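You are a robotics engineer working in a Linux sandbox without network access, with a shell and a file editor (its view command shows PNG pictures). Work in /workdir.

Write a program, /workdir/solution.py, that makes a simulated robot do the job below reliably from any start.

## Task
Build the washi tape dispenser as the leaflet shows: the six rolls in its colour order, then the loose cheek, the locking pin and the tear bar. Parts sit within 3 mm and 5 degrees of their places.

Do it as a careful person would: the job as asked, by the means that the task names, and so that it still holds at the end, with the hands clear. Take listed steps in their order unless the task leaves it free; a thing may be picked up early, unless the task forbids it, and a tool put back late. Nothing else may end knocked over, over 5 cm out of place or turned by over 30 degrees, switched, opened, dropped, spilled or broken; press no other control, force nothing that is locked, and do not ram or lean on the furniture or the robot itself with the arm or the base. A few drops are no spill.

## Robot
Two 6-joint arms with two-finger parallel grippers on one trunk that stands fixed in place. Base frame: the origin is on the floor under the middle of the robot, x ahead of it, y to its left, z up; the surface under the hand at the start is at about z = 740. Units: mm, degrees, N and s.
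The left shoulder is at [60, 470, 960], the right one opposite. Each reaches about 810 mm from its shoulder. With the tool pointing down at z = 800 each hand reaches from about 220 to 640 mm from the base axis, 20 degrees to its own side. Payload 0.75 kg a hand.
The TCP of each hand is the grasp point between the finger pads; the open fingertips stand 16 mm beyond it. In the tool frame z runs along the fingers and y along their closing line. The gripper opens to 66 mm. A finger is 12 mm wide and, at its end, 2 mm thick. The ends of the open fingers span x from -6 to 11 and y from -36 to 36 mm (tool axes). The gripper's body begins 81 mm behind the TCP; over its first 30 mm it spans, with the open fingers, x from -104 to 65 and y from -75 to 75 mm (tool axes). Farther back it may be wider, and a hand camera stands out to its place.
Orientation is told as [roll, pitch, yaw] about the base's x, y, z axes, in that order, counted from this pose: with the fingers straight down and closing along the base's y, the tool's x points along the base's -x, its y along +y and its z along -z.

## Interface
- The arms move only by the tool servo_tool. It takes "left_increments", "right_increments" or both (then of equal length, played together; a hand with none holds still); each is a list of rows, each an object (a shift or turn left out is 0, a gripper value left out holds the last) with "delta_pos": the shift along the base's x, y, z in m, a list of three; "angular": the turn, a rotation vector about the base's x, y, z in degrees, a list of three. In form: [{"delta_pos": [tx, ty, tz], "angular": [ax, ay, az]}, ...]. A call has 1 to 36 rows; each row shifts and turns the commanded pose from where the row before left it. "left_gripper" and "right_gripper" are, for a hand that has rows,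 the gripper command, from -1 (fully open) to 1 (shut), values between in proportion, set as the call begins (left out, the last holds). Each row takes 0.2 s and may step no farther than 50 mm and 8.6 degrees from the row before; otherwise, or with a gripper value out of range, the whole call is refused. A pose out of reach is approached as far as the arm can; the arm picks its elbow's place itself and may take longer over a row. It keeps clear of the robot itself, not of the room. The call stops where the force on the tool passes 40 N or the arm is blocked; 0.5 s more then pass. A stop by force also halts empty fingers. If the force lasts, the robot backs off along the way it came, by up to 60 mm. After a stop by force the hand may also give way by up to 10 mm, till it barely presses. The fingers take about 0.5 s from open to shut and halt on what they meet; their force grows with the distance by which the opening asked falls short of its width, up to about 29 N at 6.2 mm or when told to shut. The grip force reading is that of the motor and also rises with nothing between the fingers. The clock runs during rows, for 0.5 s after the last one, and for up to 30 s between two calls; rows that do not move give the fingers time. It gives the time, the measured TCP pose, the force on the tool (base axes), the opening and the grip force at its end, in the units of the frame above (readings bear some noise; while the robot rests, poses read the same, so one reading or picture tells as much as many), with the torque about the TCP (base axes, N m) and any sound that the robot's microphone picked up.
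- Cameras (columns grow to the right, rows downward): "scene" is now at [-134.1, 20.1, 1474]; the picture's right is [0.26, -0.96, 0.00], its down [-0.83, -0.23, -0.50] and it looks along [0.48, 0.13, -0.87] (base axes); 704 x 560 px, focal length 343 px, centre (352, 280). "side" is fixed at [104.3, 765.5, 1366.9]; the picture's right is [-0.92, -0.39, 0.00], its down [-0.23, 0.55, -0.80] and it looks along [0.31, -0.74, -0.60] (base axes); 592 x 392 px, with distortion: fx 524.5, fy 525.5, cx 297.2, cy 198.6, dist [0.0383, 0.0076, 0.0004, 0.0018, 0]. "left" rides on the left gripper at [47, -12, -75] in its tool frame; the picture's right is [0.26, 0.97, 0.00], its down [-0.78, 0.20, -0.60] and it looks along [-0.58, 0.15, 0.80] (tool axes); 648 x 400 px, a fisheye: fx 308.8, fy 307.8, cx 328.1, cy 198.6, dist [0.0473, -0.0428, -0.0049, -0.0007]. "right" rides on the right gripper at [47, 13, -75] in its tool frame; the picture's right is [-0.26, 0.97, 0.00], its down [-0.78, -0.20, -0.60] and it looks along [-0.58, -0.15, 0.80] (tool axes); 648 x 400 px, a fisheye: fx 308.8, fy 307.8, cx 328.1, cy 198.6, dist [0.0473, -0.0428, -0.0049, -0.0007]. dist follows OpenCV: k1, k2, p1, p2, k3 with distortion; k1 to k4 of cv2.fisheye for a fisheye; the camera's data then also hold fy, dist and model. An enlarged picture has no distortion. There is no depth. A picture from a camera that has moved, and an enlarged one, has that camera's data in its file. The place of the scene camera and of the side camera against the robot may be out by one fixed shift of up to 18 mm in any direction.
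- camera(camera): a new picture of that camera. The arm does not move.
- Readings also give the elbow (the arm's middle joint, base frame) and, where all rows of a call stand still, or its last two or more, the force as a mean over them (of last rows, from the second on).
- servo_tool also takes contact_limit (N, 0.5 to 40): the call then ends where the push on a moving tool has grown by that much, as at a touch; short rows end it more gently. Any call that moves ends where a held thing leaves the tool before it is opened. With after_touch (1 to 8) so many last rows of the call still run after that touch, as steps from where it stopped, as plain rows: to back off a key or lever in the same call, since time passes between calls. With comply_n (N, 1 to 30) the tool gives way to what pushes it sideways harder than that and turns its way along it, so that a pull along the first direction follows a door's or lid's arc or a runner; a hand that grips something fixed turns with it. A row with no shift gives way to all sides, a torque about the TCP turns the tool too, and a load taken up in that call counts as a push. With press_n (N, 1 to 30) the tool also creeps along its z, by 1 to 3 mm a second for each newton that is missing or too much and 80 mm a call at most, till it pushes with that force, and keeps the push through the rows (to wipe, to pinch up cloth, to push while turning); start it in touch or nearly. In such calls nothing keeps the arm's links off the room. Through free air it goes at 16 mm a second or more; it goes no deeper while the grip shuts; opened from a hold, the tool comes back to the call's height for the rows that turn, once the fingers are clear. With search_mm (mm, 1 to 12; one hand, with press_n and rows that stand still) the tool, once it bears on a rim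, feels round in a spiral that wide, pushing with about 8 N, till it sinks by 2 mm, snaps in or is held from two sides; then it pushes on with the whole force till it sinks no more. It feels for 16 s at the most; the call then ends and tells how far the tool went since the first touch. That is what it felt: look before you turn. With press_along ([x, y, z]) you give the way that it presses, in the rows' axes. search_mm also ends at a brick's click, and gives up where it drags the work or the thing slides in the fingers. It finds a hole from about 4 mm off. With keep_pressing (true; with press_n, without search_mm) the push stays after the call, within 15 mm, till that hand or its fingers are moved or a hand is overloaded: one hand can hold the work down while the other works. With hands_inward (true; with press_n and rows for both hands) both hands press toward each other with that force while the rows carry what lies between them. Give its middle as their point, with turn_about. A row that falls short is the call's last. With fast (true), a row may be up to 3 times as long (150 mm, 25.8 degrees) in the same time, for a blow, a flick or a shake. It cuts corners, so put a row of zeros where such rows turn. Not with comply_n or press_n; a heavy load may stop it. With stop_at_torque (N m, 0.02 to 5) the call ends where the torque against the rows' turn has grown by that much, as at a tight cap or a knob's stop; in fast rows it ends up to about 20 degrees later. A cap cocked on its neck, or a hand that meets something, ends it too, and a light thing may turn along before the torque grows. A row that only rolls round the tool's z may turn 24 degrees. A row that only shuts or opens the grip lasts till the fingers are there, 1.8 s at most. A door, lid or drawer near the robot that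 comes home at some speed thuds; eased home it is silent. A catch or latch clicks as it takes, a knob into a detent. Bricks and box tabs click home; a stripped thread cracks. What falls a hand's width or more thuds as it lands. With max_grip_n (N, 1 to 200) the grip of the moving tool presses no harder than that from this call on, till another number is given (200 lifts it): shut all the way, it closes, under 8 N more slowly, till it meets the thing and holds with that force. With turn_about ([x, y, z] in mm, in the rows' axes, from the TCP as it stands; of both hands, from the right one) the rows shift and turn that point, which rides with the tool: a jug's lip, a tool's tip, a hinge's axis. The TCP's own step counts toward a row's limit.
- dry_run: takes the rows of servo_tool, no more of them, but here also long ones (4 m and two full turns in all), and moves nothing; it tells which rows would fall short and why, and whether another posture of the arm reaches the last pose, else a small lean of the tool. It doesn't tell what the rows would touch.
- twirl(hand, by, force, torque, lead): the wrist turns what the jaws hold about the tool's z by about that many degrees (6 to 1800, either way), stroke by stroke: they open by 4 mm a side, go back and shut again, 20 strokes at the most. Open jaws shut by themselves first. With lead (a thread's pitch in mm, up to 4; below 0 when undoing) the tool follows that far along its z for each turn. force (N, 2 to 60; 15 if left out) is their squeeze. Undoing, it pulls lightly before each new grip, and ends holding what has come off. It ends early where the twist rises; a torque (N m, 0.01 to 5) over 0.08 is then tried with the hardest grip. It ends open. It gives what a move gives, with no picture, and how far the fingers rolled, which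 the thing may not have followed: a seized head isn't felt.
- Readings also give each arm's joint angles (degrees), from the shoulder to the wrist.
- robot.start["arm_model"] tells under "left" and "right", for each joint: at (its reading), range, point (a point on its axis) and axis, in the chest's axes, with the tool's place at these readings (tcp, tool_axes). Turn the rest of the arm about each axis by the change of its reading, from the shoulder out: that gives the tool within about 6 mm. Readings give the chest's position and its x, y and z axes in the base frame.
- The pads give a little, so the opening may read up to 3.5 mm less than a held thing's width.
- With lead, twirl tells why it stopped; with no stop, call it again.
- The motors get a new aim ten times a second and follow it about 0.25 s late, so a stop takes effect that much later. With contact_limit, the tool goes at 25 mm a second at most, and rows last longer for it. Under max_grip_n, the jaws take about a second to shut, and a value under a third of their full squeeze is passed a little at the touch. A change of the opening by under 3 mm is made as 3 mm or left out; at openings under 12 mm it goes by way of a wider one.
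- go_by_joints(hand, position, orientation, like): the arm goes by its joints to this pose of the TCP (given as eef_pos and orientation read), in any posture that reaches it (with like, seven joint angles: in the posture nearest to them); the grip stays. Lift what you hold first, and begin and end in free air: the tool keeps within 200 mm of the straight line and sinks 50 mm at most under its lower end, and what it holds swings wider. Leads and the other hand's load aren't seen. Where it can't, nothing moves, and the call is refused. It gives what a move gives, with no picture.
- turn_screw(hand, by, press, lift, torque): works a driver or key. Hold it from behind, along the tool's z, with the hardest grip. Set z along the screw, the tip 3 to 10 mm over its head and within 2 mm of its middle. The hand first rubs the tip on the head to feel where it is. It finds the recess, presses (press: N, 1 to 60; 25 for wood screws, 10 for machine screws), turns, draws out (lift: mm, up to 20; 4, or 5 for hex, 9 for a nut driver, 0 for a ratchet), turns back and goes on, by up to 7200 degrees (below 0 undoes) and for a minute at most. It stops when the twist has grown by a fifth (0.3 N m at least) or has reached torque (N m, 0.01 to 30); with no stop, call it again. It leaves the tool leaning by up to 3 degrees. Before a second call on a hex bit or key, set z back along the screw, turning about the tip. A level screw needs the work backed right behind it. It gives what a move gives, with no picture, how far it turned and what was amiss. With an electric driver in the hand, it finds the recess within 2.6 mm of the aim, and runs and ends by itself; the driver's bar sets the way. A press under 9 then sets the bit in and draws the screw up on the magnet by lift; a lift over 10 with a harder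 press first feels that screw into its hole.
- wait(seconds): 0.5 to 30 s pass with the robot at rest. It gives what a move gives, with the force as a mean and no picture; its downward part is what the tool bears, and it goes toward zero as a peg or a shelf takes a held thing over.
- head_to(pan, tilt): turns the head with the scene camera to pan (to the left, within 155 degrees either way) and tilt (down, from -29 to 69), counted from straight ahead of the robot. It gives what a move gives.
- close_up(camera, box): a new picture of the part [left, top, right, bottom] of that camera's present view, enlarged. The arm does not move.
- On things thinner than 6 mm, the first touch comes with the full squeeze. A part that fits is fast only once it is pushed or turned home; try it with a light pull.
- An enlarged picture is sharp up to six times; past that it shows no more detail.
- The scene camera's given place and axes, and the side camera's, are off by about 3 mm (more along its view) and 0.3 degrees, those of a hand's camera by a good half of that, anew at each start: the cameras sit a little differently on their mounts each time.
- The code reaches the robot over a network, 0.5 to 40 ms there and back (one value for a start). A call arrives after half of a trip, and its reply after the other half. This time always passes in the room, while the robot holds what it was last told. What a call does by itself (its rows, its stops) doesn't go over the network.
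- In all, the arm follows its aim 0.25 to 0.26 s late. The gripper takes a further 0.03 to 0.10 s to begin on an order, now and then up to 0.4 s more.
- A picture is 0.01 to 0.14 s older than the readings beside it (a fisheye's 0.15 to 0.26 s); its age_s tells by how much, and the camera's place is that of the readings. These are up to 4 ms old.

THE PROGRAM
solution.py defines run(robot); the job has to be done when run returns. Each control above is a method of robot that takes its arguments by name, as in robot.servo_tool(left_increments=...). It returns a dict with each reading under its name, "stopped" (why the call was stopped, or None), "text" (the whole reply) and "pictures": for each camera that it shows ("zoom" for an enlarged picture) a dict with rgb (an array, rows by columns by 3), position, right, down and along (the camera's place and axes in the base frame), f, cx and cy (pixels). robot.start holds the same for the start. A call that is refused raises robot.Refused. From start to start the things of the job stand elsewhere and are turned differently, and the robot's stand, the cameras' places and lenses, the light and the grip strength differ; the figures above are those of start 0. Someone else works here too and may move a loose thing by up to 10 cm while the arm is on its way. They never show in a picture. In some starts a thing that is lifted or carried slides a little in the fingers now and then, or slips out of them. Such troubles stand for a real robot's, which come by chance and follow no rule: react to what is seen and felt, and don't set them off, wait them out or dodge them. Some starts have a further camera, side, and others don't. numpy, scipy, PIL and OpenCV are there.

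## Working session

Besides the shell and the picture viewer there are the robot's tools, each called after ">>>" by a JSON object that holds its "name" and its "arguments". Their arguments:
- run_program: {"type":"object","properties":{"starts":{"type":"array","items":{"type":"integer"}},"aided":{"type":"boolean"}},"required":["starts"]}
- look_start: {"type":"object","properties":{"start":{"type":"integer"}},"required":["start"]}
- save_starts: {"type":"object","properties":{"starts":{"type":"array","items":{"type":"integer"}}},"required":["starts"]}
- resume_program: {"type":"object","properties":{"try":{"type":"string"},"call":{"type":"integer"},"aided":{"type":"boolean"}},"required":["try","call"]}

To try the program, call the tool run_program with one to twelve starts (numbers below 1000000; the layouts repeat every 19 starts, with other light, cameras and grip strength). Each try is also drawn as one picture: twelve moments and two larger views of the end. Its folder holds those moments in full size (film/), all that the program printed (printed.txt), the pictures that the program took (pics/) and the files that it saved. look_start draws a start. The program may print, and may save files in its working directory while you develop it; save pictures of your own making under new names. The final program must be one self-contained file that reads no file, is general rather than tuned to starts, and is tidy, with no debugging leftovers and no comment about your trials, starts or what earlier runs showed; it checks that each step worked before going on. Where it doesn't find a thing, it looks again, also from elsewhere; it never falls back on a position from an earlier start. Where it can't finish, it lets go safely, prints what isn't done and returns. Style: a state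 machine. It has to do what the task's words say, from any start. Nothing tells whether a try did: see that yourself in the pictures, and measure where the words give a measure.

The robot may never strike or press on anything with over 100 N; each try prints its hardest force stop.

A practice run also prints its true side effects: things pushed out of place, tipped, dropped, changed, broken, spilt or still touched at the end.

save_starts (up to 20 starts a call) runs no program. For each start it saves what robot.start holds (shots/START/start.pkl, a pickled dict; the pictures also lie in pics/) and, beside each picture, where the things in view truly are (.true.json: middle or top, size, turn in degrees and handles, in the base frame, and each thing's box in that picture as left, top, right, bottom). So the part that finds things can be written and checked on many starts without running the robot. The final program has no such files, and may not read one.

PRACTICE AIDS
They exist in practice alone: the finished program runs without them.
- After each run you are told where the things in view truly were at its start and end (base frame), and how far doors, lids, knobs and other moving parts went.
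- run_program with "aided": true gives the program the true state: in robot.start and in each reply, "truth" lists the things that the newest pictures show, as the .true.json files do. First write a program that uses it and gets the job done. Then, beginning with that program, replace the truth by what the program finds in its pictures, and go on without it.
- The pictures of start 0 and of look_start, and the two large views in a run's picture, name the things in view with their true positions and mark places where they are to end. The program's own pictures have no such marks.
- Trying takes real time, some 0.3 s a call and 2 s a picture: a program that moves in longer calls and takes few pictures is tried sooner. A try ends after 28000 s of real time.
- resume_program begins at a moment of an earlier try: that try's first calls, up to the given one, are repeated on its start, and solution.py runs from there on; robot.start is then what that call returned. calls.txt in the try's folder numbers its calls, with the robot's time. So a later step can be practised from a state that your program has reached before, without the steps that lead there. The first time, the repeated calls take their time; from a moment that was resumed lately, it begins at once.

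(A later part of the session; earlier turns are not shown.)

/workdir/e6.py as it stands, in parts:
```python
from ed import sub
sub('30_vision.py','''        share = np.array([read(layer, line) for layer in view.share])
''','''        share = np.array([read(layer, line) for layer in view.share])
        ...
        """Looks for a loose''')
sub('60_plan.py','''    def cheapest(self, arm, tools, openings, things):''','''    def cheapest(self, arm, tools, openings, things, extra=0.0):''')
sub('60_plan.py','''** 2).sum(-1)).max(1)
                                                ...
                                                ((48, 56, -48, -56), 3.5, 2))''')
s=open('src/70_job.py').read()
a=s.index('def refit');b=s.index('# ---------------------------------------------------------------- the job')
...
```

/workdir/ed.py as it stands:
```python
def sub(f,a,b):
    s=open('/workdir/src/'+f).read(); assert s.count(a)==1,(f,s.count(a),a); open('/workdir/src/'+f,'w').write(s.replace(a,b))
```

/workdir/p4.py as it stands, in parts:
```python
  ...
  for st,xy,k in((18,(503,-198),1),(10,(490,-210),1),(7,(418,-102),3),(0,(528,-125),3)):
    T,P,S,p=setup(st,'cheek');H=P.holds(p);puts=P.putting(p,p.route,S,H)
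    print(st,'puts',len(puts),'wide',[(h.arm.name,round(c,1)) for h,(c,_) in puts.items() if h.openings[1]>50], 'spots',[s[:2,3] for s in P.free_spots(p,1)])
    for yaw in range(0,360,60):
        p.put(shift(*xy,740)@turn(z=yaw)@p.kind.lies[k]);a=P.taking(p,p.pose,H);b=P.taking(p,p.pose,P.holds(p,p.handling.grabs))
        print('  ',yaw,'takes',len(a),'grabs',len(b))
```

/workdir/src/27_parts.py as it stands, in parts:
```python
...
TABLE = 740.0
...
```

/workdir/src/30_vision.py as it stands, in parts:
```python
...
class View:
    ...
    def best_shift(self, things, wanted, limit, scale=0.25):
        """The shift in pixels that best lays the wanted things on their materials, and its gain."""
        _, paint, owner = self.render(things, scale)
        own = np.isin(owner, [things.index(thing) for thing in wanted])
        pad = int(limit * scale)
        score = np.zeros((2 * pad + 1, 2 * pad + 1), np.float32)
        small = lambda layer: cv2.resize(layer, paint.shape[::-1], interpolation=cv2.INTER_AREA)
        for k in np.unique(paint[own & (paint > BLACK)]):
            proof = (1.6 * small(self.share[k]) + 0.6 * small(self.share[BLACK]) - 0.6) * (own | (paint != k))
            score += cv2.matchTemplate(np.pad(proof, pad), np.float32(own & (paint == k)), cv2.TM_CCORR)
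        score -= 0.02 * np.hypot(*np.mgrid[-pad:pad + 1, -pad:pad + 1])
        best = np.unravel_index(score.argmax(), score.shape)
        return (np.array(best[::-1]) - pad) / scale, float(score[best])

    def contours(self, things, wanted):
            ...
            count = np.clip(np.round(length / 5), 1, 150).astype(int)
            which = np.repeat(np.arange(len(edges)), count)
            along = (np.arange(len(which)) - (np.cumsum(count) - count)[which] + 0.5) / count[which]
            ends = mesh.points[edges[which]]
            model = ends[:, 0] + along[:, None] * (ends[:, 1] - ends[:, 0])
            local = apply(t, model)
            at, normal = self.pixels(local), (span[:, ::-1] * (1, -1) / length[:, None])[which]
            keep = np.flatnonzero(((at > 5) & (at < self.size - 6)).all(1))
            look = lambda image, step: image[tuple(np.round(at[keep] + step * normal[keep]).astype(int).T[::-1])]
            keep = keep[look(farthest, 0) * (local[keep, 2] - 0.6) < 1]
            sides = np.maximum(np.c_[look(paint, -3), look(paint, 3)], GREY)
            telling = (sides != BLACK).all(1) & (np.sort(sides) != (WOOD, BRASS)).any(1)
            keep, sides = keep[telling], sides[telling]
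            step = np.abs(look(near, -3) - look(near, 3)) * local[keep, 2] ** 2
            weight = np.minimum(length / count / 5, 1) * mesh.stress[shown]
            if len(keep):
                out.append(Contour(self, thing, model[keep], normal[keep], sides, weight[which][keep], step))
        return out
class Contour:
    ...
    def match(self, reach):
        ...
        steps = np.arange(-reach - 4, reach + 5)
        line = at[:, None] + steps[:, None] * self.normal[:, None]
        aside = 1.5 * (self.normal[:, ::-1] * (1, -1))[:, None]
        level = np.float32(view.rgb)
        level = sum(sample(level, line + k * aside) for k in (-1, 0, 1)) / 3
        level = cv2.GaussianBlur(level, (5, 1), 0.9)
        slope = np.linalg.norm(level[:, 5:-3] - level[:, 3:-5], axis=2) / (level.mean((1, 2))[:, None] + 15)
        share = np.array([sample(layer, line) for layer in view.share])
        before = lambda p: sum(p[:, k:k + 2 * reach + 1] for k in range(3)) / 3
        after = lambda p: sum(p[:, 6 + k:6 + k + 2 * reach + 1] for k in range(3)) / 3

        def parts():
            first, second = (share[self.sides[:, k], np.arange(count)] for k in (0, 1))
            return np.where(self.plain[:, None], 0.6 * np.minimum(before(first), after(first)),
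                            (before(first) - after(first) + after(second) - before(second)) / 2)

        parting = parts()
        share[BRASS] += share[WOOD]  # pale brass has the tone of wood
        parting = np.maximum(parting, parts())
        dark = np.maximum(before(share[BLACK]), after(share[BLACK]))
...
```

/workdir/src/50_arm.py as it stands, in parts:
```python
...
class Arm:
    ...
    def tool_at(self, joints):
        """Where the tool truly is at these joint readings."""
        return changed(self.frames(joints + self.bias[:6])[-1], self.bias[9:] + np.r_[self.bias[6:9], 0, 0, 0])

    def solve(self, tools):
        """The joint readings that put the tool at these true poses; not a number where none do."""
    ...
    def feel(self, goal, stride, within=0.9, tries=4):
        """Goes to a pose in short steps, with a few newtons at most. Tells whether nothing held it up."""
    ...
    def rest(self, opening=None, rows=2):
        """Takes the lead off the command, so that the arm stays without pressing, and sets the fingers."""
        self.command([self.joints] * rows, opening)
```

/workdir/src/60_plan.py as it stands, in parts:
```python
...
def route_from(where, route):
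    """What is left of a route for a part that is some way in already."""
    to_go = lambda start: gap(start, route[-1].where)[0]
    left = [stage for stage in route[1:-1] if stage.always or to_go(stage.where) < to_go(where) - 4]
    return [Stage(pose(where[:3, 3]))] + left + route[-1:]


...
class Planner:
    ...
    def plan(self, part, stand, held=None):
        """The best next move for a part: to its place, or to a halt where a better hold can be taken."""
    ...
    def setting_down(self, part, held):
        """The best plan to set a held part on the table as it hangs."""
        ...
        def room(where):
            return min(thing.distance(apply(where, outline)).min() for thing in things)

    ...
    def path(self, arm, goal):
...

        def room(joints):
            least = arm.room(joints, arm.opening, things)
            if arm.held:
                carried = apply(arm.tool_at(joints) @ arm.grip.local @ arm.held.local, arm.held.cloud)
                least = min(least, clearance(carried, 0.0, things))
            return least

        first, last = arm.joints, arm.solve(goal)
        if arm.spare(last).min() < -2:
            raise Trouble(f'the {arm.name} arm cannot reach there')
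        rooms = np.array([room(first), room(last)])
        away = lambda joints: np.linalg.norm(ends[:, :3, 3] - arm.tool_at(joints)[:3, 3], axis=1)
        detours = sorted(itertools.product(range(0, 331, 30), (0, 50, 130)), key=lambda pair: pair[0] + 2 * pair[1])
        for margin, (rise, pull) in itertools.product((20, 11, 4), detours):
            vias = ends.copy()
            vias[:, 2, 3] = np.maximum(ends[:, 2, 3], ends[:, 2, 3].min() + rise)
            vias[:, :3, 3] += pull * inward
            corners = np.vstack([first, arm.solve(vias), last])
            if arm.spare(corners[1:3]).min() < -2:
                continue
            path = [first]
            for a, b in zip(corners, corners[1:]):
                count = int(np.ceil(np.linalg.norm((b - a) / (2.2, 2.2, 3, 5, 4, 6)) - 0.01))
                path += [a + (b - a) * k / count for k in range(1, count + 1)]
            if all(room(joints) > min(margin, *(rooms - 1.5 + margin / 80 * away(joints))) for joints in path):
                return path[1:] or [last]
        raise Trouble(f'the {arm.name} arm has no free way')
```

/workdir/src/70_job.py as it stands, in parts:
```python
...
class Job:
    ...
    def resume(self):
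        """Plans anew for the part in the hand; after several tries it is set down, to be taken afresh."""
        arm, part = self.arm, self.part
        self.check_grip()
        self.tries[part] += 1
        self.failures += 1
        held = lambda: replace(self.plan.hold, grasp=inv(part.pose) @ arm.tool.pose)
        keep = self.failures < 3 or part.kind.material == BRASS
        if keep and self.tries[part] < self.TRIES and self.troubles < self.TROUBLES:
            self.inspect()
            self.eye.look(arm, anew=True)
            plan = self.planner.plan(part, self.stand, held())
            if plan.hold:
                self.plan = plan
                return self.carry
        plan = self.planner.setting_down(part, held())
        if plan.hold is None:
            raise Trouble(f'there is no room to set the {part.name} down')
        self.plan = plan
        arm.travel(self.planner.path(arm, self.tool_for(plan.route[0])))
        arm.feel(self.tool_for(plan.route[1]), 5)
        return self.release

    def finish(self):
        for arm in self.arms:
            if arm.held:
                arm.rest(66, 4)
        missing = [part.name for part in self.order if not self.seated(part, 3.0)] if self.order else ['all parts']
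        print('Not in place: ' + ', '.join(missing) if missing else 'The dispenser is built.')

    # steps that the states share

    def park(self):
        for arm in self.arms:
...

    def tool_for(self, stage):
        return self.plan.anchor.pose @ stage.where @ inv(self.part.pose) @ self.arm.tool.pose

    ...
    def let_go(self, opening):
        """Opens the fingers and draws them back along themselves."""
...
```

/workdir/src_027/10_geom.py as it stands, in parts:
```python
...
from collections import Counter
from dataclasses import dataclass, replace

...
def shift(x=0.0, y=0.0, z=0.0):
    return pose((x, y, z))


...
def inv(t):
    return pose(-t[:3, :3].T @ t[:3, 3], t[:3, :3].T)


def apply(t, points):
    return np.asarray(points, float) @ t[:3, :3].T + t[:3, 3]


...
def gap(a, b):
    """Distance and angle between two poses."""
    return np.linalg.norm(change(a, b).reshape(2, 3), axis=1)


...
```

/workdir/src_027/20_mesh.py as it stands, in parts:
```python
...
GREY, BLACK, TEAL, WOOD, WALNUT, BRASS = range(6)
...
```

```bash
cd /workdir && python3 - <<'E'
from ed import sub
sub('30_vision.py','''        small = lambda layer: cv2.resize(layer, paint.shape[::-1], interpolation=cv2.INTER_AREA)
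        for k in np.unique(paint[own & (paint > BLACK)]):
            proof = (1.6 * small(self.share[k]) + 0.6 * small(self.share[BLACK]) - 0.6) * (own | (paint != k))
''','''        for k in np.unique(paint[own & (paint > BLACK)]):
            share, dark = (cv2.resize(self.share[m], paint.shape[::-1], interpolation=cv2.INTER_AREA) for m in (k, BLACK))
            proof = (1.6 * share + 0.6 * dark - 0.6) * (own | (paint != k))
'''.replace('''            share, dark = (cv2.resize(self.share[m], paint.shape[::-1], interpolation=cv2.INTER_AREA) for m in (k, BLACK))
''','''            share, dark = (cv2.resize(self.share[material], paint.shape[::-1], interpolation=cv2.INTER_AREA)
                           for material in (k, BLACK))
'''))
sub('30_vision.py','''            look = lambda image, step: image[tuple(np.round(at[keep] + step * normal[keep]).astype(int).T[::-1])]
''','''
            def look(image, step):
                return image[tuple(np.round(at[keep] + step * normal[keep]).astype(int).T[::-1])]

''')
sub('30_vision.py','''        before = lambda p: sum(p[:, k:k + 2 * reach + 1] for k in range(3)) / 3
        after = lambda p: sum(p[:, 6 + k:6 + k + 2 * reach + 1] for k in range(3)) / 3

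''','''
        def before(values):
            return sum(values[:, k:k + 2 * reach + 1] for k in range(3)) / 3

        def after(values):
            return before(values[:, 6:])

''')
sub('60_plan.py','''    to_go = lambda start: gap(start, route[-1].where)[0]
    left = [stage for stage in route[1:-1] if stage.always or to_go(stage.where) < to_go(where) - 4]
''','''    end = route[-1].where
    left = [stage for stage in route[1:-1] if stage.always or gap(stage.where, end)[0] < gap(where, end)[0] - 4]
''')
sub('60_plan.py','''        first, last = arm.joints, arm.solve(goal)
''','''        def clear(joints, margin):
            """Near the ends, the way needs no more room than they have themselves."""
            away = np.linalg.norm(ends[:, :3, 3] - arm.tool_at(joints)[:3, 3], axis=1)
            return room(joints) > min(margin, *(rooms - 1.5 + margin / 80 * away))

        first, last = arm.joints, arm.solve(goal)
''')
sub('60_plan.py','''        away = lambda joints: np.linalg.norm(ends[:, :3, 3] - arm.tool_at(joints)[:3, 3], axis=1)
''','')
sub('60_plan.py','''all(room(joints) > min(margin, *(rooms - 1.5 + margin / 80 * away(joints))) for joints in path)''','''all(clear(joints, margin) for joints in path)''')
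sub('70_job.py','''        held = lambda: replace(self.plan.hold, grasp=inv(part.pose) @ arm.tool.pose)
''','')
sub('70_job.py','self.planner.plan(part, self.stand, held())','self.planner.plan(part, self.stand, self.present_hold())')
sub('70_job.py','self.planner.setting_down(part, held())','self.planner.setting_down(part, self.present_hold())')
sub('70_job.py','''    def tool_for(self, stage):''','''    def present_hold(self):
        return replace(self.plan.hold, grasp=inv(self.part.pose) @ self.arm.tool.pose)

    def tool_for(self, stage):''')
sub('70_job.py','''    def finish(self):
        for arm in self.arms:
            if arm.held:
                arm.rest(66, 4)
        missing''','''    def finish(self):
        """Lowers what a hand still holds till it rests, lets go, and tells what isn't done."""
        for arm in self.arms:
            if arm.held:
                height = apply(arm.held.pose, arm.held.cloud)[:, 2].min() - TABLE
                with suppress(Trouble, self.robot.Refused):
                    arm.feel(shift(z=-height) @ arm.tool.pose, 8)
                with suppress(Trouble, self.robot.Refused):
                    self.let_go(66)
        missing''')
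sub('10_geom.py','''from dataclasses''','''from contextlib import suppress
from dataclasses''')
E
sed -i 's/P\.holds(p,p\.handling\.grabs)/P.either_arm(p.handling.grabs)/; s/P\.holds(p)/P.either_arm(p.handling.holds)/' p4.py
awk 'length>120{print FILENAME":"FNR": "$0}' src/[1-7]*.py; python3 build.py; cat world.py | head -20; sleep 200; cat p1_now.txt; cat p1_new.txt
```

```text
2090 lines
from load import *
from lay import layout
import os,json
class FR:
    def __init__(s,st): s.start=pickle.load(open(f'/workdir/shots/{st}/start.pkl','rb'))
ORDER=['blue','yellow','red','green','purple','orange']
def world(st):
    L=layout(st);get=lambda n:[t for t in L if t['name']==n]
    T={}
    def add(o,t,z,dy=0):
        w=shift(*t['centre'][:2],z)@turn(z=t['yaw']+dy);o.put(w);o.put(pose(np.r_[(np.array(t['centre'])-o.centre)[:2],0])@w);T[o.name]=o;return o
    add(Part('stand',stand_kind(),STAND),get('dispenser stand')[0],740)
    add(Thing('leaflet',leaflet_kind()),(get('leaflet') or [json.load(open('/workdir/leaflets.json')).get(str(st),dict(centre=[900,0,873],yaw=-90))])[0],740)
    add(Part('cheek',cheek_kind(),CHEEK,CHEEK_PLACE,CHEEK_ROUTE),get('loose cheek')[0],784)
    add(Part('pin',pin_kind(),PIN,PIN_PLACE,PIN_ROUTE),get('locking pin')[0],744)
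    b=add(Part('bar',bar_kind(),BAR,BAR_PLACE,BAR_ROUTE),get('tear bar')[0],760)
    k=Thing('block',block_kind());k.put(b.pose@shift(22.5,0,-20));T['block']=k
    R=sorted(get('washi roll'),key=lambda t:-t['centre'][1])
    for c,t in zip(['red','purple','yellow','orange','blue','green'],R):
        i=ORDER.index(c);o=add(Part(c,roll_kind(c),ROLL,ROLL_PLACES[i],roll_route(ROLL_PLACES[i][0,3])),t,767)
 0  383  -12   162 | r1.1 l0.9 l0.8 r0.6 l0.6 r0.6 r0.3 l0.4 l0.0 519 537 534 583 8s
 1  354  107   -93 | l2.3 l1.0 l1.3 r2.4 l1.0 l1.1 r1.1 l0.4 l0.0 540 470 572 607 11s
 2  496   44   -81 | r5.3 l7.6l2.4 l8.2l2.8 r2.2 l7.7r2.5 r1.8 r3.8 l6.9 l0.2 686 616 626 630 16s
 3  387  -21   -48 | r1.3 r1.3 lT8.1r0.7 r0.9 r4.3 r1.3 r1.5 r6.6 l0.2 676 625 551 518 21s
 4  360    0    69 | r5.0l1.1 l0.6 l0.6 r4.5l0.6 l0.6 r6.2 rT12.1l0.1 l0.5 l0.6 112.0 left 0.0 17s
 5  375   15   -15 | r1.9 l2.5 l2.5 r1.5 l2.5 r1.5 r1.3 l1.2 l0.8 97.0 left 0.2 7s
 6  396   57   -44 | r1.8 l4.3l1.0 l4.3l1.0 r1.3 l4.3 r1.2 r1.7 l1.4 l0.0 619 567 620 588 18s
 7  330   15    94 | r4.5l1.2 l0.6 l0.6 r3.0 l0.6 r2.9 rT9.4l0.6 l0.4 l0.0 127.0 left 0.2 11s
 8  375  -15    10 | r4.0 l1.5 l1.6 r2.3 l1.6 r2.3 r1.4 l1.1 l2.8 116.0 left 0.3 7s
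 9  360   75   -66 | r1.7 l2.0 l2.0 r1.0 l2.0 r0.9 r0.1 l0.4 l0.0 86.0 left 0.4 8s
10  330  -45    94 | r2.2 l0.9 l0.7 r1.3 l0.6 r1.3 r1.7 l0.4 l0.4 148.0 left 0.7 6s
11  405   75   -76 | r3.0 l2.4 l2.4 r2.2 l2.4 r1.1 r0.4 l0.8 l0.0 94.0 left 0.8 10s
12  330  -45    94 | r2.2 l0.9 l0.8 r1.3 l0.7 r1.3 r3.7 l0.4 l0.4 105.0 right 0.3 7s
13  375  -45   145 | r1.1 l1.3 l1.2 r0.6 l0.7 r0.6 r0.3 l0.6 l0.6 112.0 left 0.9 6s
14  465   15   -19 | r4.0 r2.9 r4.6 r3.3 r3.0 r3.0 r8.2 l8.1 l1.0 55.0 left 0.9 16s
15  375   15  -144 | r1.2 l0.8 l0.8 r0.6 l0.9 r0.6 r1.3 l0.4 l0.0 102.0 left 0.5 7s
16  360  -45    63 | r4.4r1.1 l0.9 l0.7 r2.8 l0.7 r2.8 rT11.4l0.8 l0.4 l5.1 169.0 right 1.6 12s
17  345  -45    82 | rT12.9r3.4 l0.9 l1.7 r2.4 l0.7 l2.7 rT10.1l0.2 l0.4 l1.5 104.0 left 0.2 17s
18  345  -45   109 | r1.4 l1.1 l0.9 r1.1 l0.6 r1.0 r1.9 l0.4 l0.3 77.0 right 0.2 7s
 0  383  -12   162 | r1.1 l0.9 l0.8 r0.6 l0.6 r0.6 r0.3 l0.4 l0.0 519 537 534 583 8s
 1  354  107   -93 | l2.3 l1.0 l1.3 r2.4 l1.0 l1.1 r1.1 l0.4 l0.0 540 470 572 607 11s
 2  496   44   -81 | r5.3 l7.6l2.4 l8.2l2.8 r2.2 l7.7r2.5 r1.8 r3.8 l6.9 l0.2 686 616 626 630 16s
 3  387  -21   -48 | r1.3 r1.3 lT8.1r0.7 r0.9 r4.3 r1.3 r1.5 r6.6 l0.2 676 625 551 518 20s
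 4  360    0    69 | r5.0l1.1 l0.6 l0.6 r4.5l0.6 l0.6 r6.2 rT11.8l0.1 l0.5 l0.6 112.0 left 0.0 16s
 5  375   15   -15 | r1.9 l2.5 l2.5 r1.5 l2.5 r1.5 r1.3 l1.2 l0.8 97.0 left 0.2 6s
 6  396   57   -44 | r1.8 l4.3l1.0 l4.3l1.0 r1.3 l4.3 r1.2 r1.7 l1.4 l0.0 619 567 620 588 17s
 7  330   15    94 | r4.5l1.2 l0.6 l0.6 r3.0 l0.6 r2.9 rT9.4l0.6 l0.4 l0.0 127.0 left 0.2 10s
 8  375  -15    10 | r4.0 l1.5 l1.6 r2.3 l1.6 r2.3 r1.4 l1.1 l2.8 116.0 left 0.3 7s
 9  360   75   -66 | r1.7 l2.0 l2.0 r1.0 l2.0 r0.9 r0.1 l0.4 l0.0 86.0 left 0.4 7s
10  330  -45    94 | r2.2 l0.9 l0.7 r1.3 l0.6 r1.3 r1.7 l0.4 l0.4 148.0 left 0.7 6s
11  405   75   -76 | r3.0 l2.4 l2.4 r2.2 l2.4 r1.1 r0.4 l0.8 l0.0 94.0 left 0.8 9s
12  330  -45    94 | r2.2 l0.9 l0.8 r1.3 l0.7 r1.3 r3.7 l0.4 l0.4 105.0 right 0.3 7s
13  375  -45   145 | r1.1 l1.3 l1.2 r0.6 l0.7 r0.6 r0.3 l0.6 l0.6 112.0 left 0.9 6s
14  465   15   -19 | r4.0 r2.9 r4.6 r3.3 r3.0 r3.0 r8.2 l8.1 l1.0 55.0 left 0.9 13s
15  375   15  -144 | r1.2 l0.8 l0.8 r0.6 l0.9 r0.6 r1.3 l0.4 l0.0 102.0 left 0.5 8s
16  360  -45    63 | r4.4r1.1 l0.9 l0.7 r2.8 l0.7 r2.8 rT11.4l0.8 l0.4 l5.1 169.0 right 1.6 12s
17  345  -45    82 | rT12.9r3.4 l0.9 l1.7 r2.4 l0.7 l2.7 rT10.1l0.2 l0.4 l1.5 104.0 left 0.2 18s
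18  345  -45   109 | r1.4 l1.1 l0.9 r1.1 l0.6 r1.0 r1.9 l0.4 l0.3 77.0 right 0.2 6s
```

>>> {"name": "run_program", "arguments": {"starts": [135,136,137,139,140,128,130,131,122,126,129,132]}}

```text
start 135: the program ran to its end; ended at 403 s after 242 calls; force stops 2, the hardest at 41 N; side effects: none; picture: runs/028_start135/film.png
truly, at the start (base frame, mm): dispenser stand middle [497.0, 44.0, 782.0], turned -81.0 degrees; washi roll middle [556.0, -206.0, 767.0], turned -75.0 degrees; washi roll middle [347.0, 129.0, 767.0], turned -14.0 degrees; washi roll middle [240.0, 155.0, 767.0], turned -14.0 degrees; washi roll middle [570.0, -259.0, 767.0], turned -75.0 degrees; washi roll middle [293.0, 142.0, 767.0], turned -14.0 degrees; washi roll middle [541.0, -153.0, 767.0], turned -75.0 degrees; loose cheek middle [647.0, -92.0, 776.0], turned -49.0 degrees; locking pin middle [448.0, 203.0, 790.0], turned -42.0 degrees; tear bar middle [375.0, 268.0, 776.0], turned -42.0 degrees; roll rest middle [293.0, 142.0, 745.0], turned -14.0 degrees; parts block middle [392.0, 253.0, 753.0], turned -42.0 degrees; roll rest middle [556.0, -206.0, 745.0], turned -75.0 degrees; leaflet middle [603.0, 331.0, 873.0], turned -31.0 degrees
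truly, at the end (base frame, mm): dispenser stand middle [348.0, -24.0, 782.0], turned -74.0 degrees; washi roll middle [340.0, 28.0, 794.0], turned -164.0 degrees; washi roll middle [286.0, 439.0, 762.0], turned 92.0 degrees; washi roll middle [240.0, 155.0, 767.0], turned 82.0 degrees; washi roll middle [568.0, -259.0, 767.0], turned -165.0 degrees; washi roll middle [293.0, 143.0, 767.0], turned 76.0 degrees; washi roll middle [540.0, -153.0, 767.0], turned -165.0 degrees; loose cheek middle [647.0, -92.0, 776.0], turned -49.0 degrees; locking pin middle [448.0, 203.0, 790.0], turned -42.0 degrees; tear bar middle [375.0, 268.0, 776.0], turned -42.0 degrees; parts block middle [392.0, 253.0, 753.0], turned -42.0 degrees; roll rest middle [293.0, 143.0, 745.0], turned -13.0 degrees; leaflet middle [603.0, 331.0, 873.0], turned -31.0 degrees
[blue roll c23 n3] draw_near: the stand is not where it was
[yellow roll c169 n21] insert: the left arm cannot reach there
[yellow roll c172 n21] recover: the left arm cannot reach there
[yellow roll c183 n23] carry: the left arm stopped: stopped in row 7 (left hand): the force on the tool passed its limit at 40 N (the readings are from after the stop); the commanded pose is now the measured one
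[yellow roll c193 n25] resume: there is no room to set the yellow roll down
[yellow roll c193 n25] resume: there is no room to set the yellow roll down
[yellow roll c193 n25] resume: there is no room to set the yellow roll down
[yellow roll c193 n25] resume: there is no room to set the yellow roll down
[yellow roll c193 n25] resume: there is no room to set the yellow roll down
[yellow roll c193 n25] resume: there is no room to set the yellow roll down
[yellow roll c193 n25] resume: there is no room to set the yellow roll down
[yellow roll c193 n25] resume: there is no room to set the yellow roll down
[yellow roll c193 n25] resume: there is no room to set the yellow roll down
[yellow roll c193 n25] resume: there is no room to set the yellow roll down
[yellow roll c193 n25] resume: there is no room to set the yellow roll down
[yellow roll c193 n25] resume: there is no room to set the yellow roll down
[yellow roll c193 n25] resume: there is no room to set the yellow roll down
[yellow roll c193 n25] resume: there is no room to set the yellow roll down
[yellow roll c193 n25] resume: there is no room to set the yellow roll down
[yellow roll c193 n25] resume: there is no room to set the yellow roll down
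[yellow roll c193 n25] resume: there is no room to set the yellow roll down
[yellow roll c193 n25] resume: there is no room to set the yellow roll down
[yellow roll c193 n25] resume: there is no room to set the yellow roll down
[yellow roll c193 n25] resume: there is no room to set the yellow roll down
[yellow roll c193 n25] resume: there is no room to set the yellow roll down
[yellow roll c193 n25] resume: there is no room to set the yellow roll down
[yellow roll c193 n25] resume: there is no room to set the yellow roll down
[yellow roll c193 n25] resume: there is no room to set the yellow roll down
Not in place: yellow roll, red roll, green roll, purple roll, orange roll, cheek, pin, tear bar
calls 242 looks 25 cpu 178

start 136: the program ran to its end; ended at 1023 s after 692 calls; force stops 0; side effects: none; picture: runs/028_start136/film.png
truly, at the start (base frame, mm): dispenser stand middle [387.0, -21.0, 782.0], turned -48.0 degrees; washi roll middle [243.0, -319.0, 767.0], turned -79.0 degrees; washi roll middle [266.0, 126.0, 767.0], turned -82.0 degrees; washi roll middle [251.0, 235.0, 767.0], turned -82.0 degrees; washi roll middle [254.0, -373.0, 767.0], turned -79.0 degrees; washi roll middle [258.0, 180.0, 767.0], turned -82.0 degrees; washi roll middle [233.0, -265.0, 767.0], turned -79.0 degrees; loose cheek middle [435.0, -264.0, 776.0], turned -101.0 degrees; locking pin middle [388.0, 171.0, 790.0], turned -90.0 degrees; tear bar middle [389.0, 269.0, 776.0], turned -90.0 degrees; roll rest middle [258.0, 180.0, 745.0], turned -82.0 degrees; parts block middle [389.0, 246.0, 753.0], turned -90.0 degrees; roll rest middle [243.0, -319.0, 745.0], turned -79.0 degrees; leaflet middle [673.0, -35.0, 873.0], turned -83.0 degrees
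truly, at the end (base frame, mm): dispenser stand middle [370.0, 15.0, 782.0], turned -48.0 degrees; washi roll middle [340.0, 58.0, 794.0], turned 42.0 degrees; washi roll middle [351.0, 47.0, 794.0], turned -138.0 degrees; washi roll middle [362.0, 35.0, 794.0], turned -138.0 degrees; washi roll middle [372.0, 23.0, 794.0], turned 42.0 degrees; washi roll middle [383.0, 11.0, 794.0], turned -138.0 degrees; washi roll middle [393.0, 0.0, 794.0], turned 42.0 degrees; loose cheek middle [396.0, -19.0, 788.0], turned -48.0 degrees; locking pin middle [413.0, -21.0, 798.0], turned 16.0 degrees; tear bar middle [338.0, 2.0, 800.0], turned -48.0 degrees; roll rest middle [241.0, -320.0, 745.0], turned -79.0 degrees; parts block middle [389.0, 246.0, 753.0], turned -90.0 degrees; roll rest middle [254.0, 180.0, 745.0], turned -81.0 degrees
The dispenser is built.
calls 692 looks 90 cpu 148

start 137: the program ran to its end; ended at 1119 s after 747 calls; force stops 0; side effects: none; picture: runs/028_start137/film.png
truly, at the start (base frame, mm): dispenser stand middle [393.0, 107.0, 782.0], turned 69.0 degrees; washi roll middle [379.0, -223.0, 767.0], turned -71.0 degrees; washi roll middle [439.0, 326.0, 767.0], turned -109.0 degrees; washi roll middle [476.0, 430.0, 767.0], turned -109.0 degrees; washi roll middle [397.0, -275.0, 767.0], turned -71.0 degrees; washi roll middle [458.0, 378.0, 767.0], turned -109.0 degrees; washi roll middle [361.0, -171.0, 767.0], turned -71.0 degrees; loose cheek middle [530.0, -145.0, 776.0], turned -111.0 degrees; locking pin middle [582.0, 164.0, 790.0], turned -82.0 degrees; tear bar middle [568.0, 261.0, 776.0], turned -82.0 degrees; roll rest middle [379.0, -223.0, 745.0], turned -71.0 degrees
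truly, at the end (base frame, mm): dispenser stand middle [370.0, -13.0, 782.0], turned 70.0 degrees; washi roll middle [345.0, -60.0, 794.0], turned -20.0 degrees; washi roll middle [350.0, -45.0, 794.0], turned -20.0 degrees; washi roll middle [356.0, -29.0, 794.0], turned 160.0 degrees; washi roll middle [362.0, -15.0, 794.0], turned -20.0 degrees; washi roll middle [367.0, 0.0, 794.0], turned 160.0 degrees; washi roll middle [372.0, 14.0, 794.0], turned -21.0 degrees; loose cheek middle [387.0, 26.0, 788.0], turned 70.0 degrees; locking pin middle [383.0, 41.0, 798.0], turned 174.0 degrees; tear bar middle [395.0, -36.0, 800.0], turned -110.0 degrees; roll rest middle [461.0, 377.0, 745.0], turned -111.0 degrees; roll rest middle [379.0, -224.0, 745.0], turned -72.0 degrees; parts block middle [571.0, 239.0, 753.0], turned -82.0 degrees
The dispenser is built.
calls 747 looks 96 cpu 160

start 139: the program ran to its end; ended at 902 s after 630 calls; force stops 0; side effects: none; picture: runs/028_start139/film.png
truly, at the start (base frame, mm): dispenser stand middle [396.0, 57.0, 782.0], turned -44.0 degrees; washi roll middle [250.0, -263.0, 767.0], turned -79.0 degrees; washi roll middle [297.0, 246.0, 767.0], turned -109.0 degrees; washi roll middle [333.0, 350.0, 767.0], turned -109.0 degrees; washi roll middle [260.0, -317.0, 767.0], turned -79.0 degrees; washi roll middle [315.0, 298.0, 767.0], turned -109.0 degrees; washi roll middle [240.0, -209.0, 767.0], turned -79.0 degrees; loose cheek middle [495.0, -201.0, 776.0], turned -51.0 degrees; locking pin middle [430.0, 250.0, 790.0], turned -98.0 degrees; tear bar middle [443.0, 348.0, 776.0], turned -98.0 degrees; roll rest middle [250.0, -263.0, 745.0], turned -79.0 degrees; roll rest middle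 [315.0, 298.0, 745.0], turned -109.0 degrees; parts block middle [440.0, 325.0, 753.0], turned -98.0 degrees; leaflet middle [682.0, -40.0, 873.0], turned -90.0 degrees
truly, at the end (base frame, mm): dispenser stand middle [351.0, 64.0, 782.0], turned -44.0 degrees; washi roll middle [319.0, 105.0, 794.0], turned 46.0 degrees; washi roll middle [330.0, 95.0, 794.0], turned -134.0 degrees; washi roll middle [341.0, 84.0, 794.0], turned -134.0 degrees; washi roll middle [353.0, 73.0, 794.0], turned 46.0 degrees; washi roll middle [364.0, 62.0, 794.0], turned 46.0 degrees; washi roll middle [376.0, 51.0, 794.0], turned 46.0 degrees; loose cheek middle [380.0, 33.0, 788.0], turned -44.0 degrees; locking pin middle [397.0, 31.0, 798.0], turned -4.0 degrees; tear bar middle [321.0, 49.0, 800.0], turned -44.0 degrees; roll rest middle [313.0, 299.0, 745.0], turned -109.0 degrees; parts block middle [440.0, 325.0, 753.0], turned -98.0 degrees; roll rest middle [252.0, -262.0, 745.0], turned -81.0 degrees
The dispenser is built.
calls 630 looks 79 cpu 130

start 140: the program ran to its end; ended at 1501 s after 957 calls; force stops 0; side effects: none; picture: runs/028_start140/film.png
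truly, at the start (base frame, mm): dispenser stand middle [451.0, 55.0, 782.0], turned 94.0 degrees; washi roll middle [338.0, -257.0, 767.0], turned -114.0 degrees; washi roll middle [309.0, 214.0, 767.0], turned -94.0 degrees; washi roll middle [317.0, 324.0, 767.0], turned -94.0 degrees; washi roll middle [316.0, -307.0, 767.0], turned -114.0 degrees; washi roll middle [313.0, 269.0, 767.0], turned -94.0 degrees; washi roll middle [360.0, -207.0, 767.0], turned -114.0 degrees; loose cheek middle [396.0, -111.0, 776.0], turned -98.0 degrees; locking pin middle [556.0, 155.0, 790.0], turned -92.0 degrees; tear bar middle [559.0, 253.0, 776.0], turned -92.0 degrees; roll rest middle [338.0, -257.0, 745.0], turned -114.0 degrees; roll rest middle [313.0, 269.0, 745.0], turned -94.0 degrees; leaflet middle [726.0, -55.0, 873.0], turned -95.0 degrees
truly, at the end (base frame, mm): dispenser stand middle [305.0, 15.0, 782.0], turned 95.0 degrees; washi roll middle [303.0, -37.0, 794.0], turned 5.0 degrees; washi roll middle [301.0, -22.0, 794.0], turned 5.0 degrees; washi roll middle [300.0, -6.0, 794.0], turned -175.0 degrees; washi roll middle [299.0, 9.0, 794.0], turned 5.0 degrees; washi roll middle [297.0, 25.0, 794.0], turned 5.0 degrees; washi roll middle [296.0, 40.0, 794.0], turned 5.0 degrees; loose cheek middle [304.0, 58.0, 788.0], turned 94.0 degrees; locking pin middle [294.0, 69.0, 798.0], turned 161.0 degrees; tear bar middle [338.0, 7.0, 800.0], turned -85.0 degrees; roll rest middle [313.0, 269.0, 745.0], turned -94.0 degrees; roll rest middle [340.0, -258.0, 745.0], turned -115.0 degrees; parts block middle [557.0, 231.0, 753.0], turned -91.0 degrees
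[pin c730 n101] insert: the pin does not go in
The dispenser is built.
calls 957 looks 130 cpu 362

start 128: the program ran to its end; ended at 939 s after 620 calls; force stops 0; side effects: none; picture: runs/028_start128/film.png
truly, at the start (base frame, mm): dispenser stand middle [513.0, 42.0, 782.0], turned -19.0 degrees; washi roll middle [609.0, -238.0, 767.0], turned -58.0 degrees; washi roll middle [312.0, 20.0, 767.0], turned -43.0 degrees; washi roll middle [232.0, 95.0, 767.0], turned -43.0 degrees; washi roll middle [638.0, -285.0, 767.0], turned -58.0 degrees; washi roll middle [272.0, 57.0, 767.0], turned -43.0 degrees; washi roll middle [579.0, -192.0, 767.0], turned -58.0 degrees; loose cheek middle [688.0, -113.0, 776.0], turned -28.0 degrees; locking pin middle [457.0, 299.0, 790.0], turned -22.0 degrees; tear bar middle [366.0, 336.0, 776.0], turned -22.0 degrees; roll rest middle [272.0, 57.0, 745.0], turned -43.0 degrees; parts block middle [387.0, 327.0, 753.0], turned -22.0 degrees; roll rest middle [609.0, -238.0, 745.0], turned -58.0 degrees
truly, at the end (base frame, mm): dispenser stand middle [471.0, 17.0, 782.0], turned -19.0 degrees; washi roll middle [424.0, 41.0, 794.0], turned 71.0 degrees; washi roll middle [439.0, 36.0, 794.0], turned 71.0 degrees; washi roll middle [453.0, 30.0, 794.0], turned 71.0 degrees; washi roll middle [468.0, 25.0, 794.0], turned 71.0 degrees; washi roll middle [484.0, 20.0, 794.0], turned 71.0 degrees; washi roll middle [498.0, 15.0, 794.0], turned 71.0 degrees; loose cheek middle [510.0, 1.0, 788.0], turned -19.0 degrees; locking pin middle [525.0, 6.0, 798.0], turned 63.0 degrees; tear bar middle [448.0, -9.0, 800.0], turned -19.0 degrees; parts block middle [387.0, 327.0, 753.0], turned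 -22.0 degrees
The dispenser is built.
calls 620 looks 80 cpu 142

start 130: the program ran to its end; ended at 1071 s after 730 calls; force stops 0; side effects: none; picture: runs/028_start130/film.png
truly, at the start (base frame, mm): dispenser stand middle [528.0, -29.0, 782.0], turned 63.0 degrees; washi roll middle [411.0, -292.0, 767.0], turned -94.0 degrees; washi roll middle [337.0, 183.0, 767.0], turned -91.0 degrees; washi roll middle [340.0, 293.0, 767.0], turned -91.0 degrees; washi roll middle [407.0, -347.0, 767.0], turned -94.0 degrees; washi roll middle [339.0, 238.0, 767.0], turned -91.0 degrees; washi roll middle [414.0, -237.0, 767.0], turned -94.0 degrees; loose cheek middle [535.0, -258.0, 776.0], turned -82.0 degrees; locking pin middle [477.0, 238.0, 790.0], turned -77.0 degrees; tear bar middle [455.0, 334.0, 776.0], turned -77.0 degrees; roll rest middle [339.0, 238.0, 745.0], turned -91.0 degrees; roll rest middle [411.0, -292.0, 745.0], turned -94.0 degrees; parts block middle [460.0, 312.0, 753.0], turned -77.0 degrees; leaflet middle [751.0, 40.0, 873.0], turned -93.0 degrees
truly, at the end (base frame, mm): dispenser stand middle [340.0, -43.0, 782.0], turned 63.0 degrees; washi roll middle [310.0, -86.0, 794.0], turned -27.0 degrees; washi roll middle [317.0, -73.0, 794.0], turned -27.0 degrees; washi roll middle [324.0, -59.0, 794.0], turned -27.0 degrees; washi roll middle [331.0, -44.0, 794.0], turned -27.0 degrees; washi roll middle [339.0, -29.0, 794.0], turned 153.0 degrees; washi roll middle [346.0, -16.0, 794.0], turned -27.0 degrees; loose cheek middle [362.0, -6.0, 788.0], turned 63.0 degrees; locking pin middle [359.0, 9.0, 798.0], turned -42.0 degrees; tear bar middle [362.0, -69.0, 800.0], turned -117.0 degrees; roll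 rest middle [409.0, -292.0, 745.0], turned -95.0 degrees; parts block middle [460.0, 312.0, 753.0], turned -77.0 degrees; roll rest middle [343.0, 238.0, 745.0], turned -91.0 degrees
The dispenser is built.
calls 730 looks 92 cpu 149

start 131: the program ran to its end; ended at 1028 s after 663 calls; force stops 0; side effects: none; picture: runs/028_start131/film.png
truly, at the start (base frame, mm): dispenser stand middle [378.0, 53.0, 782.0], turned 82.0 degrees; washi roll middle [232.0, -125.0, 767.0], turned -92.0 degrees; washi roll middle [271.0, 302.0, 767.0], turned -69.0 degrees; washi roll middle [232.0, 405.0, 767.0], turned -69.0 degrees; washi roll middle [230.0, -180.0, 767.0], turned -92.0 degrees; washi roll middle [252.0, 353.0, 767.0], turned -69.0 degrees; washi roll middle [233.0, -70.0, 767.0], turned -92.0 degrees; loose cheek middle [512.0, -142.0, 776.0], turned -64.0 degrees; locking pin middle [452.0, 333.0, 790.0], turned -91.0 degrees; tear bar middle [453.0, 431.0, 776.0], turned -91.0 degrees; roll rest middle [232.0, -125.0, 745.0], turned -92.0 degrees; parts block middle [453.0, 409.0, 753.0], turned -91.0 degrees; roll rest middle [252.0, 353.0, 745.0], turned -69.0 degrees; leaflet middle [652.0, 166.0, 873.0], turned -94.0 degrees
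truly, at the end (base frame, mm): dispenser stand middle [365.0, -35.0, 782.0], turned 78.0 degrees; washi roll middle [347.0, -84.0, 794.0], turned -12.0 degrees; washi roll middle [350.0, -69.0, 794.0], turned -13.0 degrees; washi roll middle [354.0, -54.0, 794.0], turned -12.0 degrees; washi roll middle [357.0, -38.0, 794.0], turned -12.0 degrees; washi roll middle [361.0, -23.0, 794.0], turned -12.0 degrees; washi roll middle [364.0, -7.0, 794.0], turned -13.0 degrees; loose cheek middle [377.0, 6.0, 788.0], turned 77.0 degrees; locking pin middle [370.0, 20.0, 798.0], turned -74.0 degrees; tear bar middle [394.0, -55.0, 800.0], turned -103.0 degrees; roll rest middle [250.0, 352.0, 745.0], turned -69.0 degrees; parts block middle [453.0, 408.0, 753.0], turned -91.0 degrees; roll rest middle [222.0, -124.0, 745.0], turned -95.0 degrees
[blue roll c23 n3] draw_near: the stand is not where it was
The dispenser is built.
calls 663 looks 91 cpu 149

start 122: the program ran to its end; ended at 941 s after 641 calls; force stops 0; side effects: none; picture: runs/028_start122/film.png
truly, at the start (base frame, mm): dispenser stand middle [470.0, 52.0, 782.0], turned 10.0 degrees; washi roll middle [383.0, -336.0, 767.0], turned -108.0 degrees; washi roll middle [343.0, 256.0, 767.0], turned -58.0 degrees; washi roll middle [285.0, 350.0, 767.0], turned -58.0 degrees; washi roll middle [366.0, -389.0, 767.0], turned -108.0 degrees; washi roll middle [314.0, 303.0, 767.0], turned -58.0 degrees; washi roll middle [399.0, -284.0, 767.0], turned -108.0 degrees; loose cheek middle [389.0, -179.0, 776.0], turned -63.0 degrees; locking pin middle [484.0, 171.0, 790.0], turned -98.0 degrees; tear bar middle [498.0, 268.0, 776.0], turned -98.0 degrees; parts block middle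 [495.0, 246.0, 753.0], turned -98.0 degrees; roll rest middle [314.0, 303.0, 745.0], turned -58.0 degrees; roll rest middle [383.0, -336.0, 745.0], turned -108.0 degrees
truly, at the end (base frame, mm): dispenser stand middle [358.0, -10.0, 782.0], turned 10.0 degrees; washi roll middle [306.0, -12.0, 794.0], turned 100.0 degrees; washi roll middle [321.0, -9.0, 794.0], turned -80.0 degrees; washi roll middle [338.0, -6.0, 794.0], turned -80.0 degrees; washi roll middle [353.0, -4.0, 794.0], turned 100.0 degrees; washi roll middle [368.0, -1.0, 794.0], turned -80.0 degrees; washi roll middle [383.0, 2.0, 794.0], turned 100.0 degrees; loose cheek middle [401.0, -6.0, 788.0], turned 10.0 degrees; locking pin middle [412.0, 7.0, 798.0], turned -16.0 degrees; tear bar middle [352.0, -44.0, 800.0], turned 10.0 degrees; roll rest middle [316.0, 304.0, 745.0], turned -57.0 degrees; roll rest middle [384.0, -337.0, 745.0], turned -107.0 degrees; parts block middle [495.0, 245.0, 753.0], turned -98.0 degrees
The dispenser is built.
calls 641 looks 83 cpu 131

start 126: the program ran to its end; ended at 886 s after 587 calls; force stops 0; side effects: none; picture: runs/028_start126/film.png
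truly, at the start (base frame, mm): dispenser stand middle [425.0, -2.0, 782.0], turned 94.0 degrees; washi roll middle [314.0, -252.0, 767.0], turned -94.0 degrees; washi roll middle [300.0, 215.0, 767.0], turned -66.0 degrees; washi roll middle [255.0, 315.0, 767.0], turned -66.0 degrees; washi roll middle [310.0, -306.0, 767.0], turned -94.0 degrees; washi roll middle [277.0, 265.0, 767.0], turned -66.0 degrees; washi roll middle [318.0, -197.0, 767.0], turned -94.0 degrees; loose cheek middle [557.0, -176.0, 776.0], turned -99.0 degrees; locking pin middle [477.0, 157.0, 790.0], turned -99.0 degrees; tear bar middle [492.0, 254.0, 776.0], turned -99.0 degrees; roll rest middle [314.0, -252.0, 745.0], turned -94.0 degrees; roll rest middle [277.0, 265.0, 745.0], turned -66.0 degrees; parts block middle [489.0, 232.0, 753.0], turned -99.0 degrees; leaflet middle [690.0, 87.0, 873.0], turned -99.0 degrees
truly, at the end (base frame, mm): dispenser stand middle [308.0, -44.0, 782.0], turned 97.0 degrees; washi roll middle [307.0, -97.0, 794.0], turned 7.0 degrees; washi roll middle [305.0, -81.0, 794.0], turned 7.0 degrees; washi roll middle [303.0, -66.0, 794.0], turned -173.0 degrees; washi roll middle [301.0, -50.0, 794.0], turned 7.0 degrees; washi roll middle [299.0, -34.0, 794.0], turned 7.0 degrees; washi roll middle [298.0, -18.0, 794.0], turned 7.0 degrees; loose cheek middle [306.0, -1.0, 788.0], turned 97.0 degrees; locking pin middle [295.0, 10.0, 798.0], turned -134.0 degrees; tear bar middle [341.0, -52.0, 800.0], turned -83.0 degrees; roll rest middle [276.0, 265.0, 745.0], turned -67.0 degrees; roll rest middle [312.0, -251.0, 745.0], turned -95.0 degrees; parts block middle [488.0, 232.0, 753.0], turned -99.0 degrees
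The dispenser is built.
calls 587 looks 79 cpu 123

start 129: the program ran to its end; ended at 947 s after 626 calls; force stops 0; side effects: none; picture: runs/028_start129/film.png
truly, at the start (base frame, mm): dispenser stand middle [471.0, 49.0, 782.0], turned -144.0 degrees; washi roll middle [333.0, -238.0, 767.0], turned -104.0 degrees; washi roll middle [308.0, 231.0, 767.0], turned -76.0 degrees; washi roll middle [280.0, 337.0, 767.0], turned -76.0 degrees; washi roll middle [319.0, -291.0, 767.0], turned -104.0 degrees; washi roll middle [294.0, 284.0, 767.0], turned -76.0 degrees; washi roll middle [346.0, -185.0, 767.0], turned -104.0 degrees; loose cheek middle [481.0, -171.0, 776.0], turned -72.0 degrees; locking pin middle [497.0, 199.0, 790.0], turned -86.0 degrees; tear bar middle [490.0, 297.0, 776.0], turned -86.0 degrees; parts block middle [492.0, 275.0, 753.0], turned -86.0 degrees; roll rest middle [294.0, 284.0, 745.0], turned -76.0 degrees; roll rest middle [333.0, -238.0, 745.0], turned -104.0 degrees; leaflet middle [719.0, 58.0, 873.0], turned -92.0 degrees
truly, at the end (base frame, mm): dispenser stand middle [353.0, 21.0, 782.0], turned -144.0 degrees; washi roll middle [399.0, 45.0, 794.0], turned 126.0 degrees; washi roll middle [387.0, 36.0, 794.0], turned 126.0 degrees; washi roll middle [373.0, 27.0, 794.0], turned 126.0 degrees; washi roll middle [361.0, 18.0, 794.0], turned 126.0 degrees; washi roll middle [348.0, 9.0, 794.0], turned -53.0 degrees; washi roll middle [335.0, -1.0, 794.0], turned -54.0 degrees; loose cheek middle [316.0, -2.0, 788.0], turned -144.0 degrees; locking pin middle [313.0, -17.0, 798.0], turned -77.0 degrees; tear bar middle [344.0, 54.0, 800.0], turned 36.0 degrees; roll rest middle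 [294.0, 284.0, 745.0], turned -74.0 degrees; roll rest middle [332.0, -237.0, 745.0], turned -105.0 degrees; parts block middle [491.0, 275.0, 753.0], turned -86.0 degrees
The dispenser is built.
calls 626 looks 84 cpu 133

start 132: the program ran to its end; ended at 906 s after 600 calls; force stops 0; side effects: none; picture: runs/028_start132/film.png
truly, at the start (base frame, mm): dispenser stand middle [410.0, -4.0, 782.0], turned 109.0 degrees; washi roll middle [284.0, -279.0, 767.0], turned -108.0 degrees; washi roll middle [406.0, 275.0, 767.0], turned -81.0 degrees; washi roll middle [389.0, 384.0, 767.0], turned -81.0 degrees; washi roll middle [267.0, -332.0, 767.0], turned -108.0 degrees; washi roll middle [398.0, 330.0, 767.0], turned -81.0 degrees; washi roll middle [301.0, -227.0, 767.0], turned -108.0 degrees; loose cheek middle [505.0, -224.0, 776.0], turned -85.0 degrees; locking pin middle [529.0, 186.0, 790.0], turned -72.0 degrees; tear bar middle [499.0, 279.0, 776.0], turned -72.0 degrees; parts block middle [506.0, 258.0, 753.0], turned -72.0 degrees; roll rest middle [284.0, -279.0, 745.0], turned -108.0 degrees; roll rest middle [398.0, 330.0, 745.0], turned -81.0 degrees; leaflet middle [706.0, -7.0, 873.0], turned -100.0 degrees
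truly, at the end (base frame, mm): dispenser stand middle [326.0, -44.0, 782.0], turned 109.0 degrees; washi roll middle [336.0, -95.0, 794.0], turned 19.0 degrees; washi roll middle [331.0, -81.0, 794.0], turned 19.0 degrees; washi roll middle [326.0, -65.0, 794.0], turned -161.0 degrees; washi roll middle [321.0, -50.0, 794.0], turned 19.0 degrees; washi roll middle [316.0, -35.0, 794.0], turned -161.0 degrees; washi roll middle [311.0, -20.0, 794.0], turned 19.0 degrees; loose cheek middle [315.0, -2.0, 788.0], turned 109.0 degrees; locking pin middle [302.0, 7.0, 798.0], turned -131.0 degrees; tear bar middle [361.0, -45.0, 800.0], turned -71.0 degrees; roll rest middle [285.0, -280.0, 745.0], turned -108.0 degrees; roll rest middle [402.0, 330.0, 745.0], turned -82.0 degrees; parts block middle [506.0, 258.0, 753.0], turned -72.0 degrees
The dispenser is built.
calls 600 looks 81 cpu 132
```

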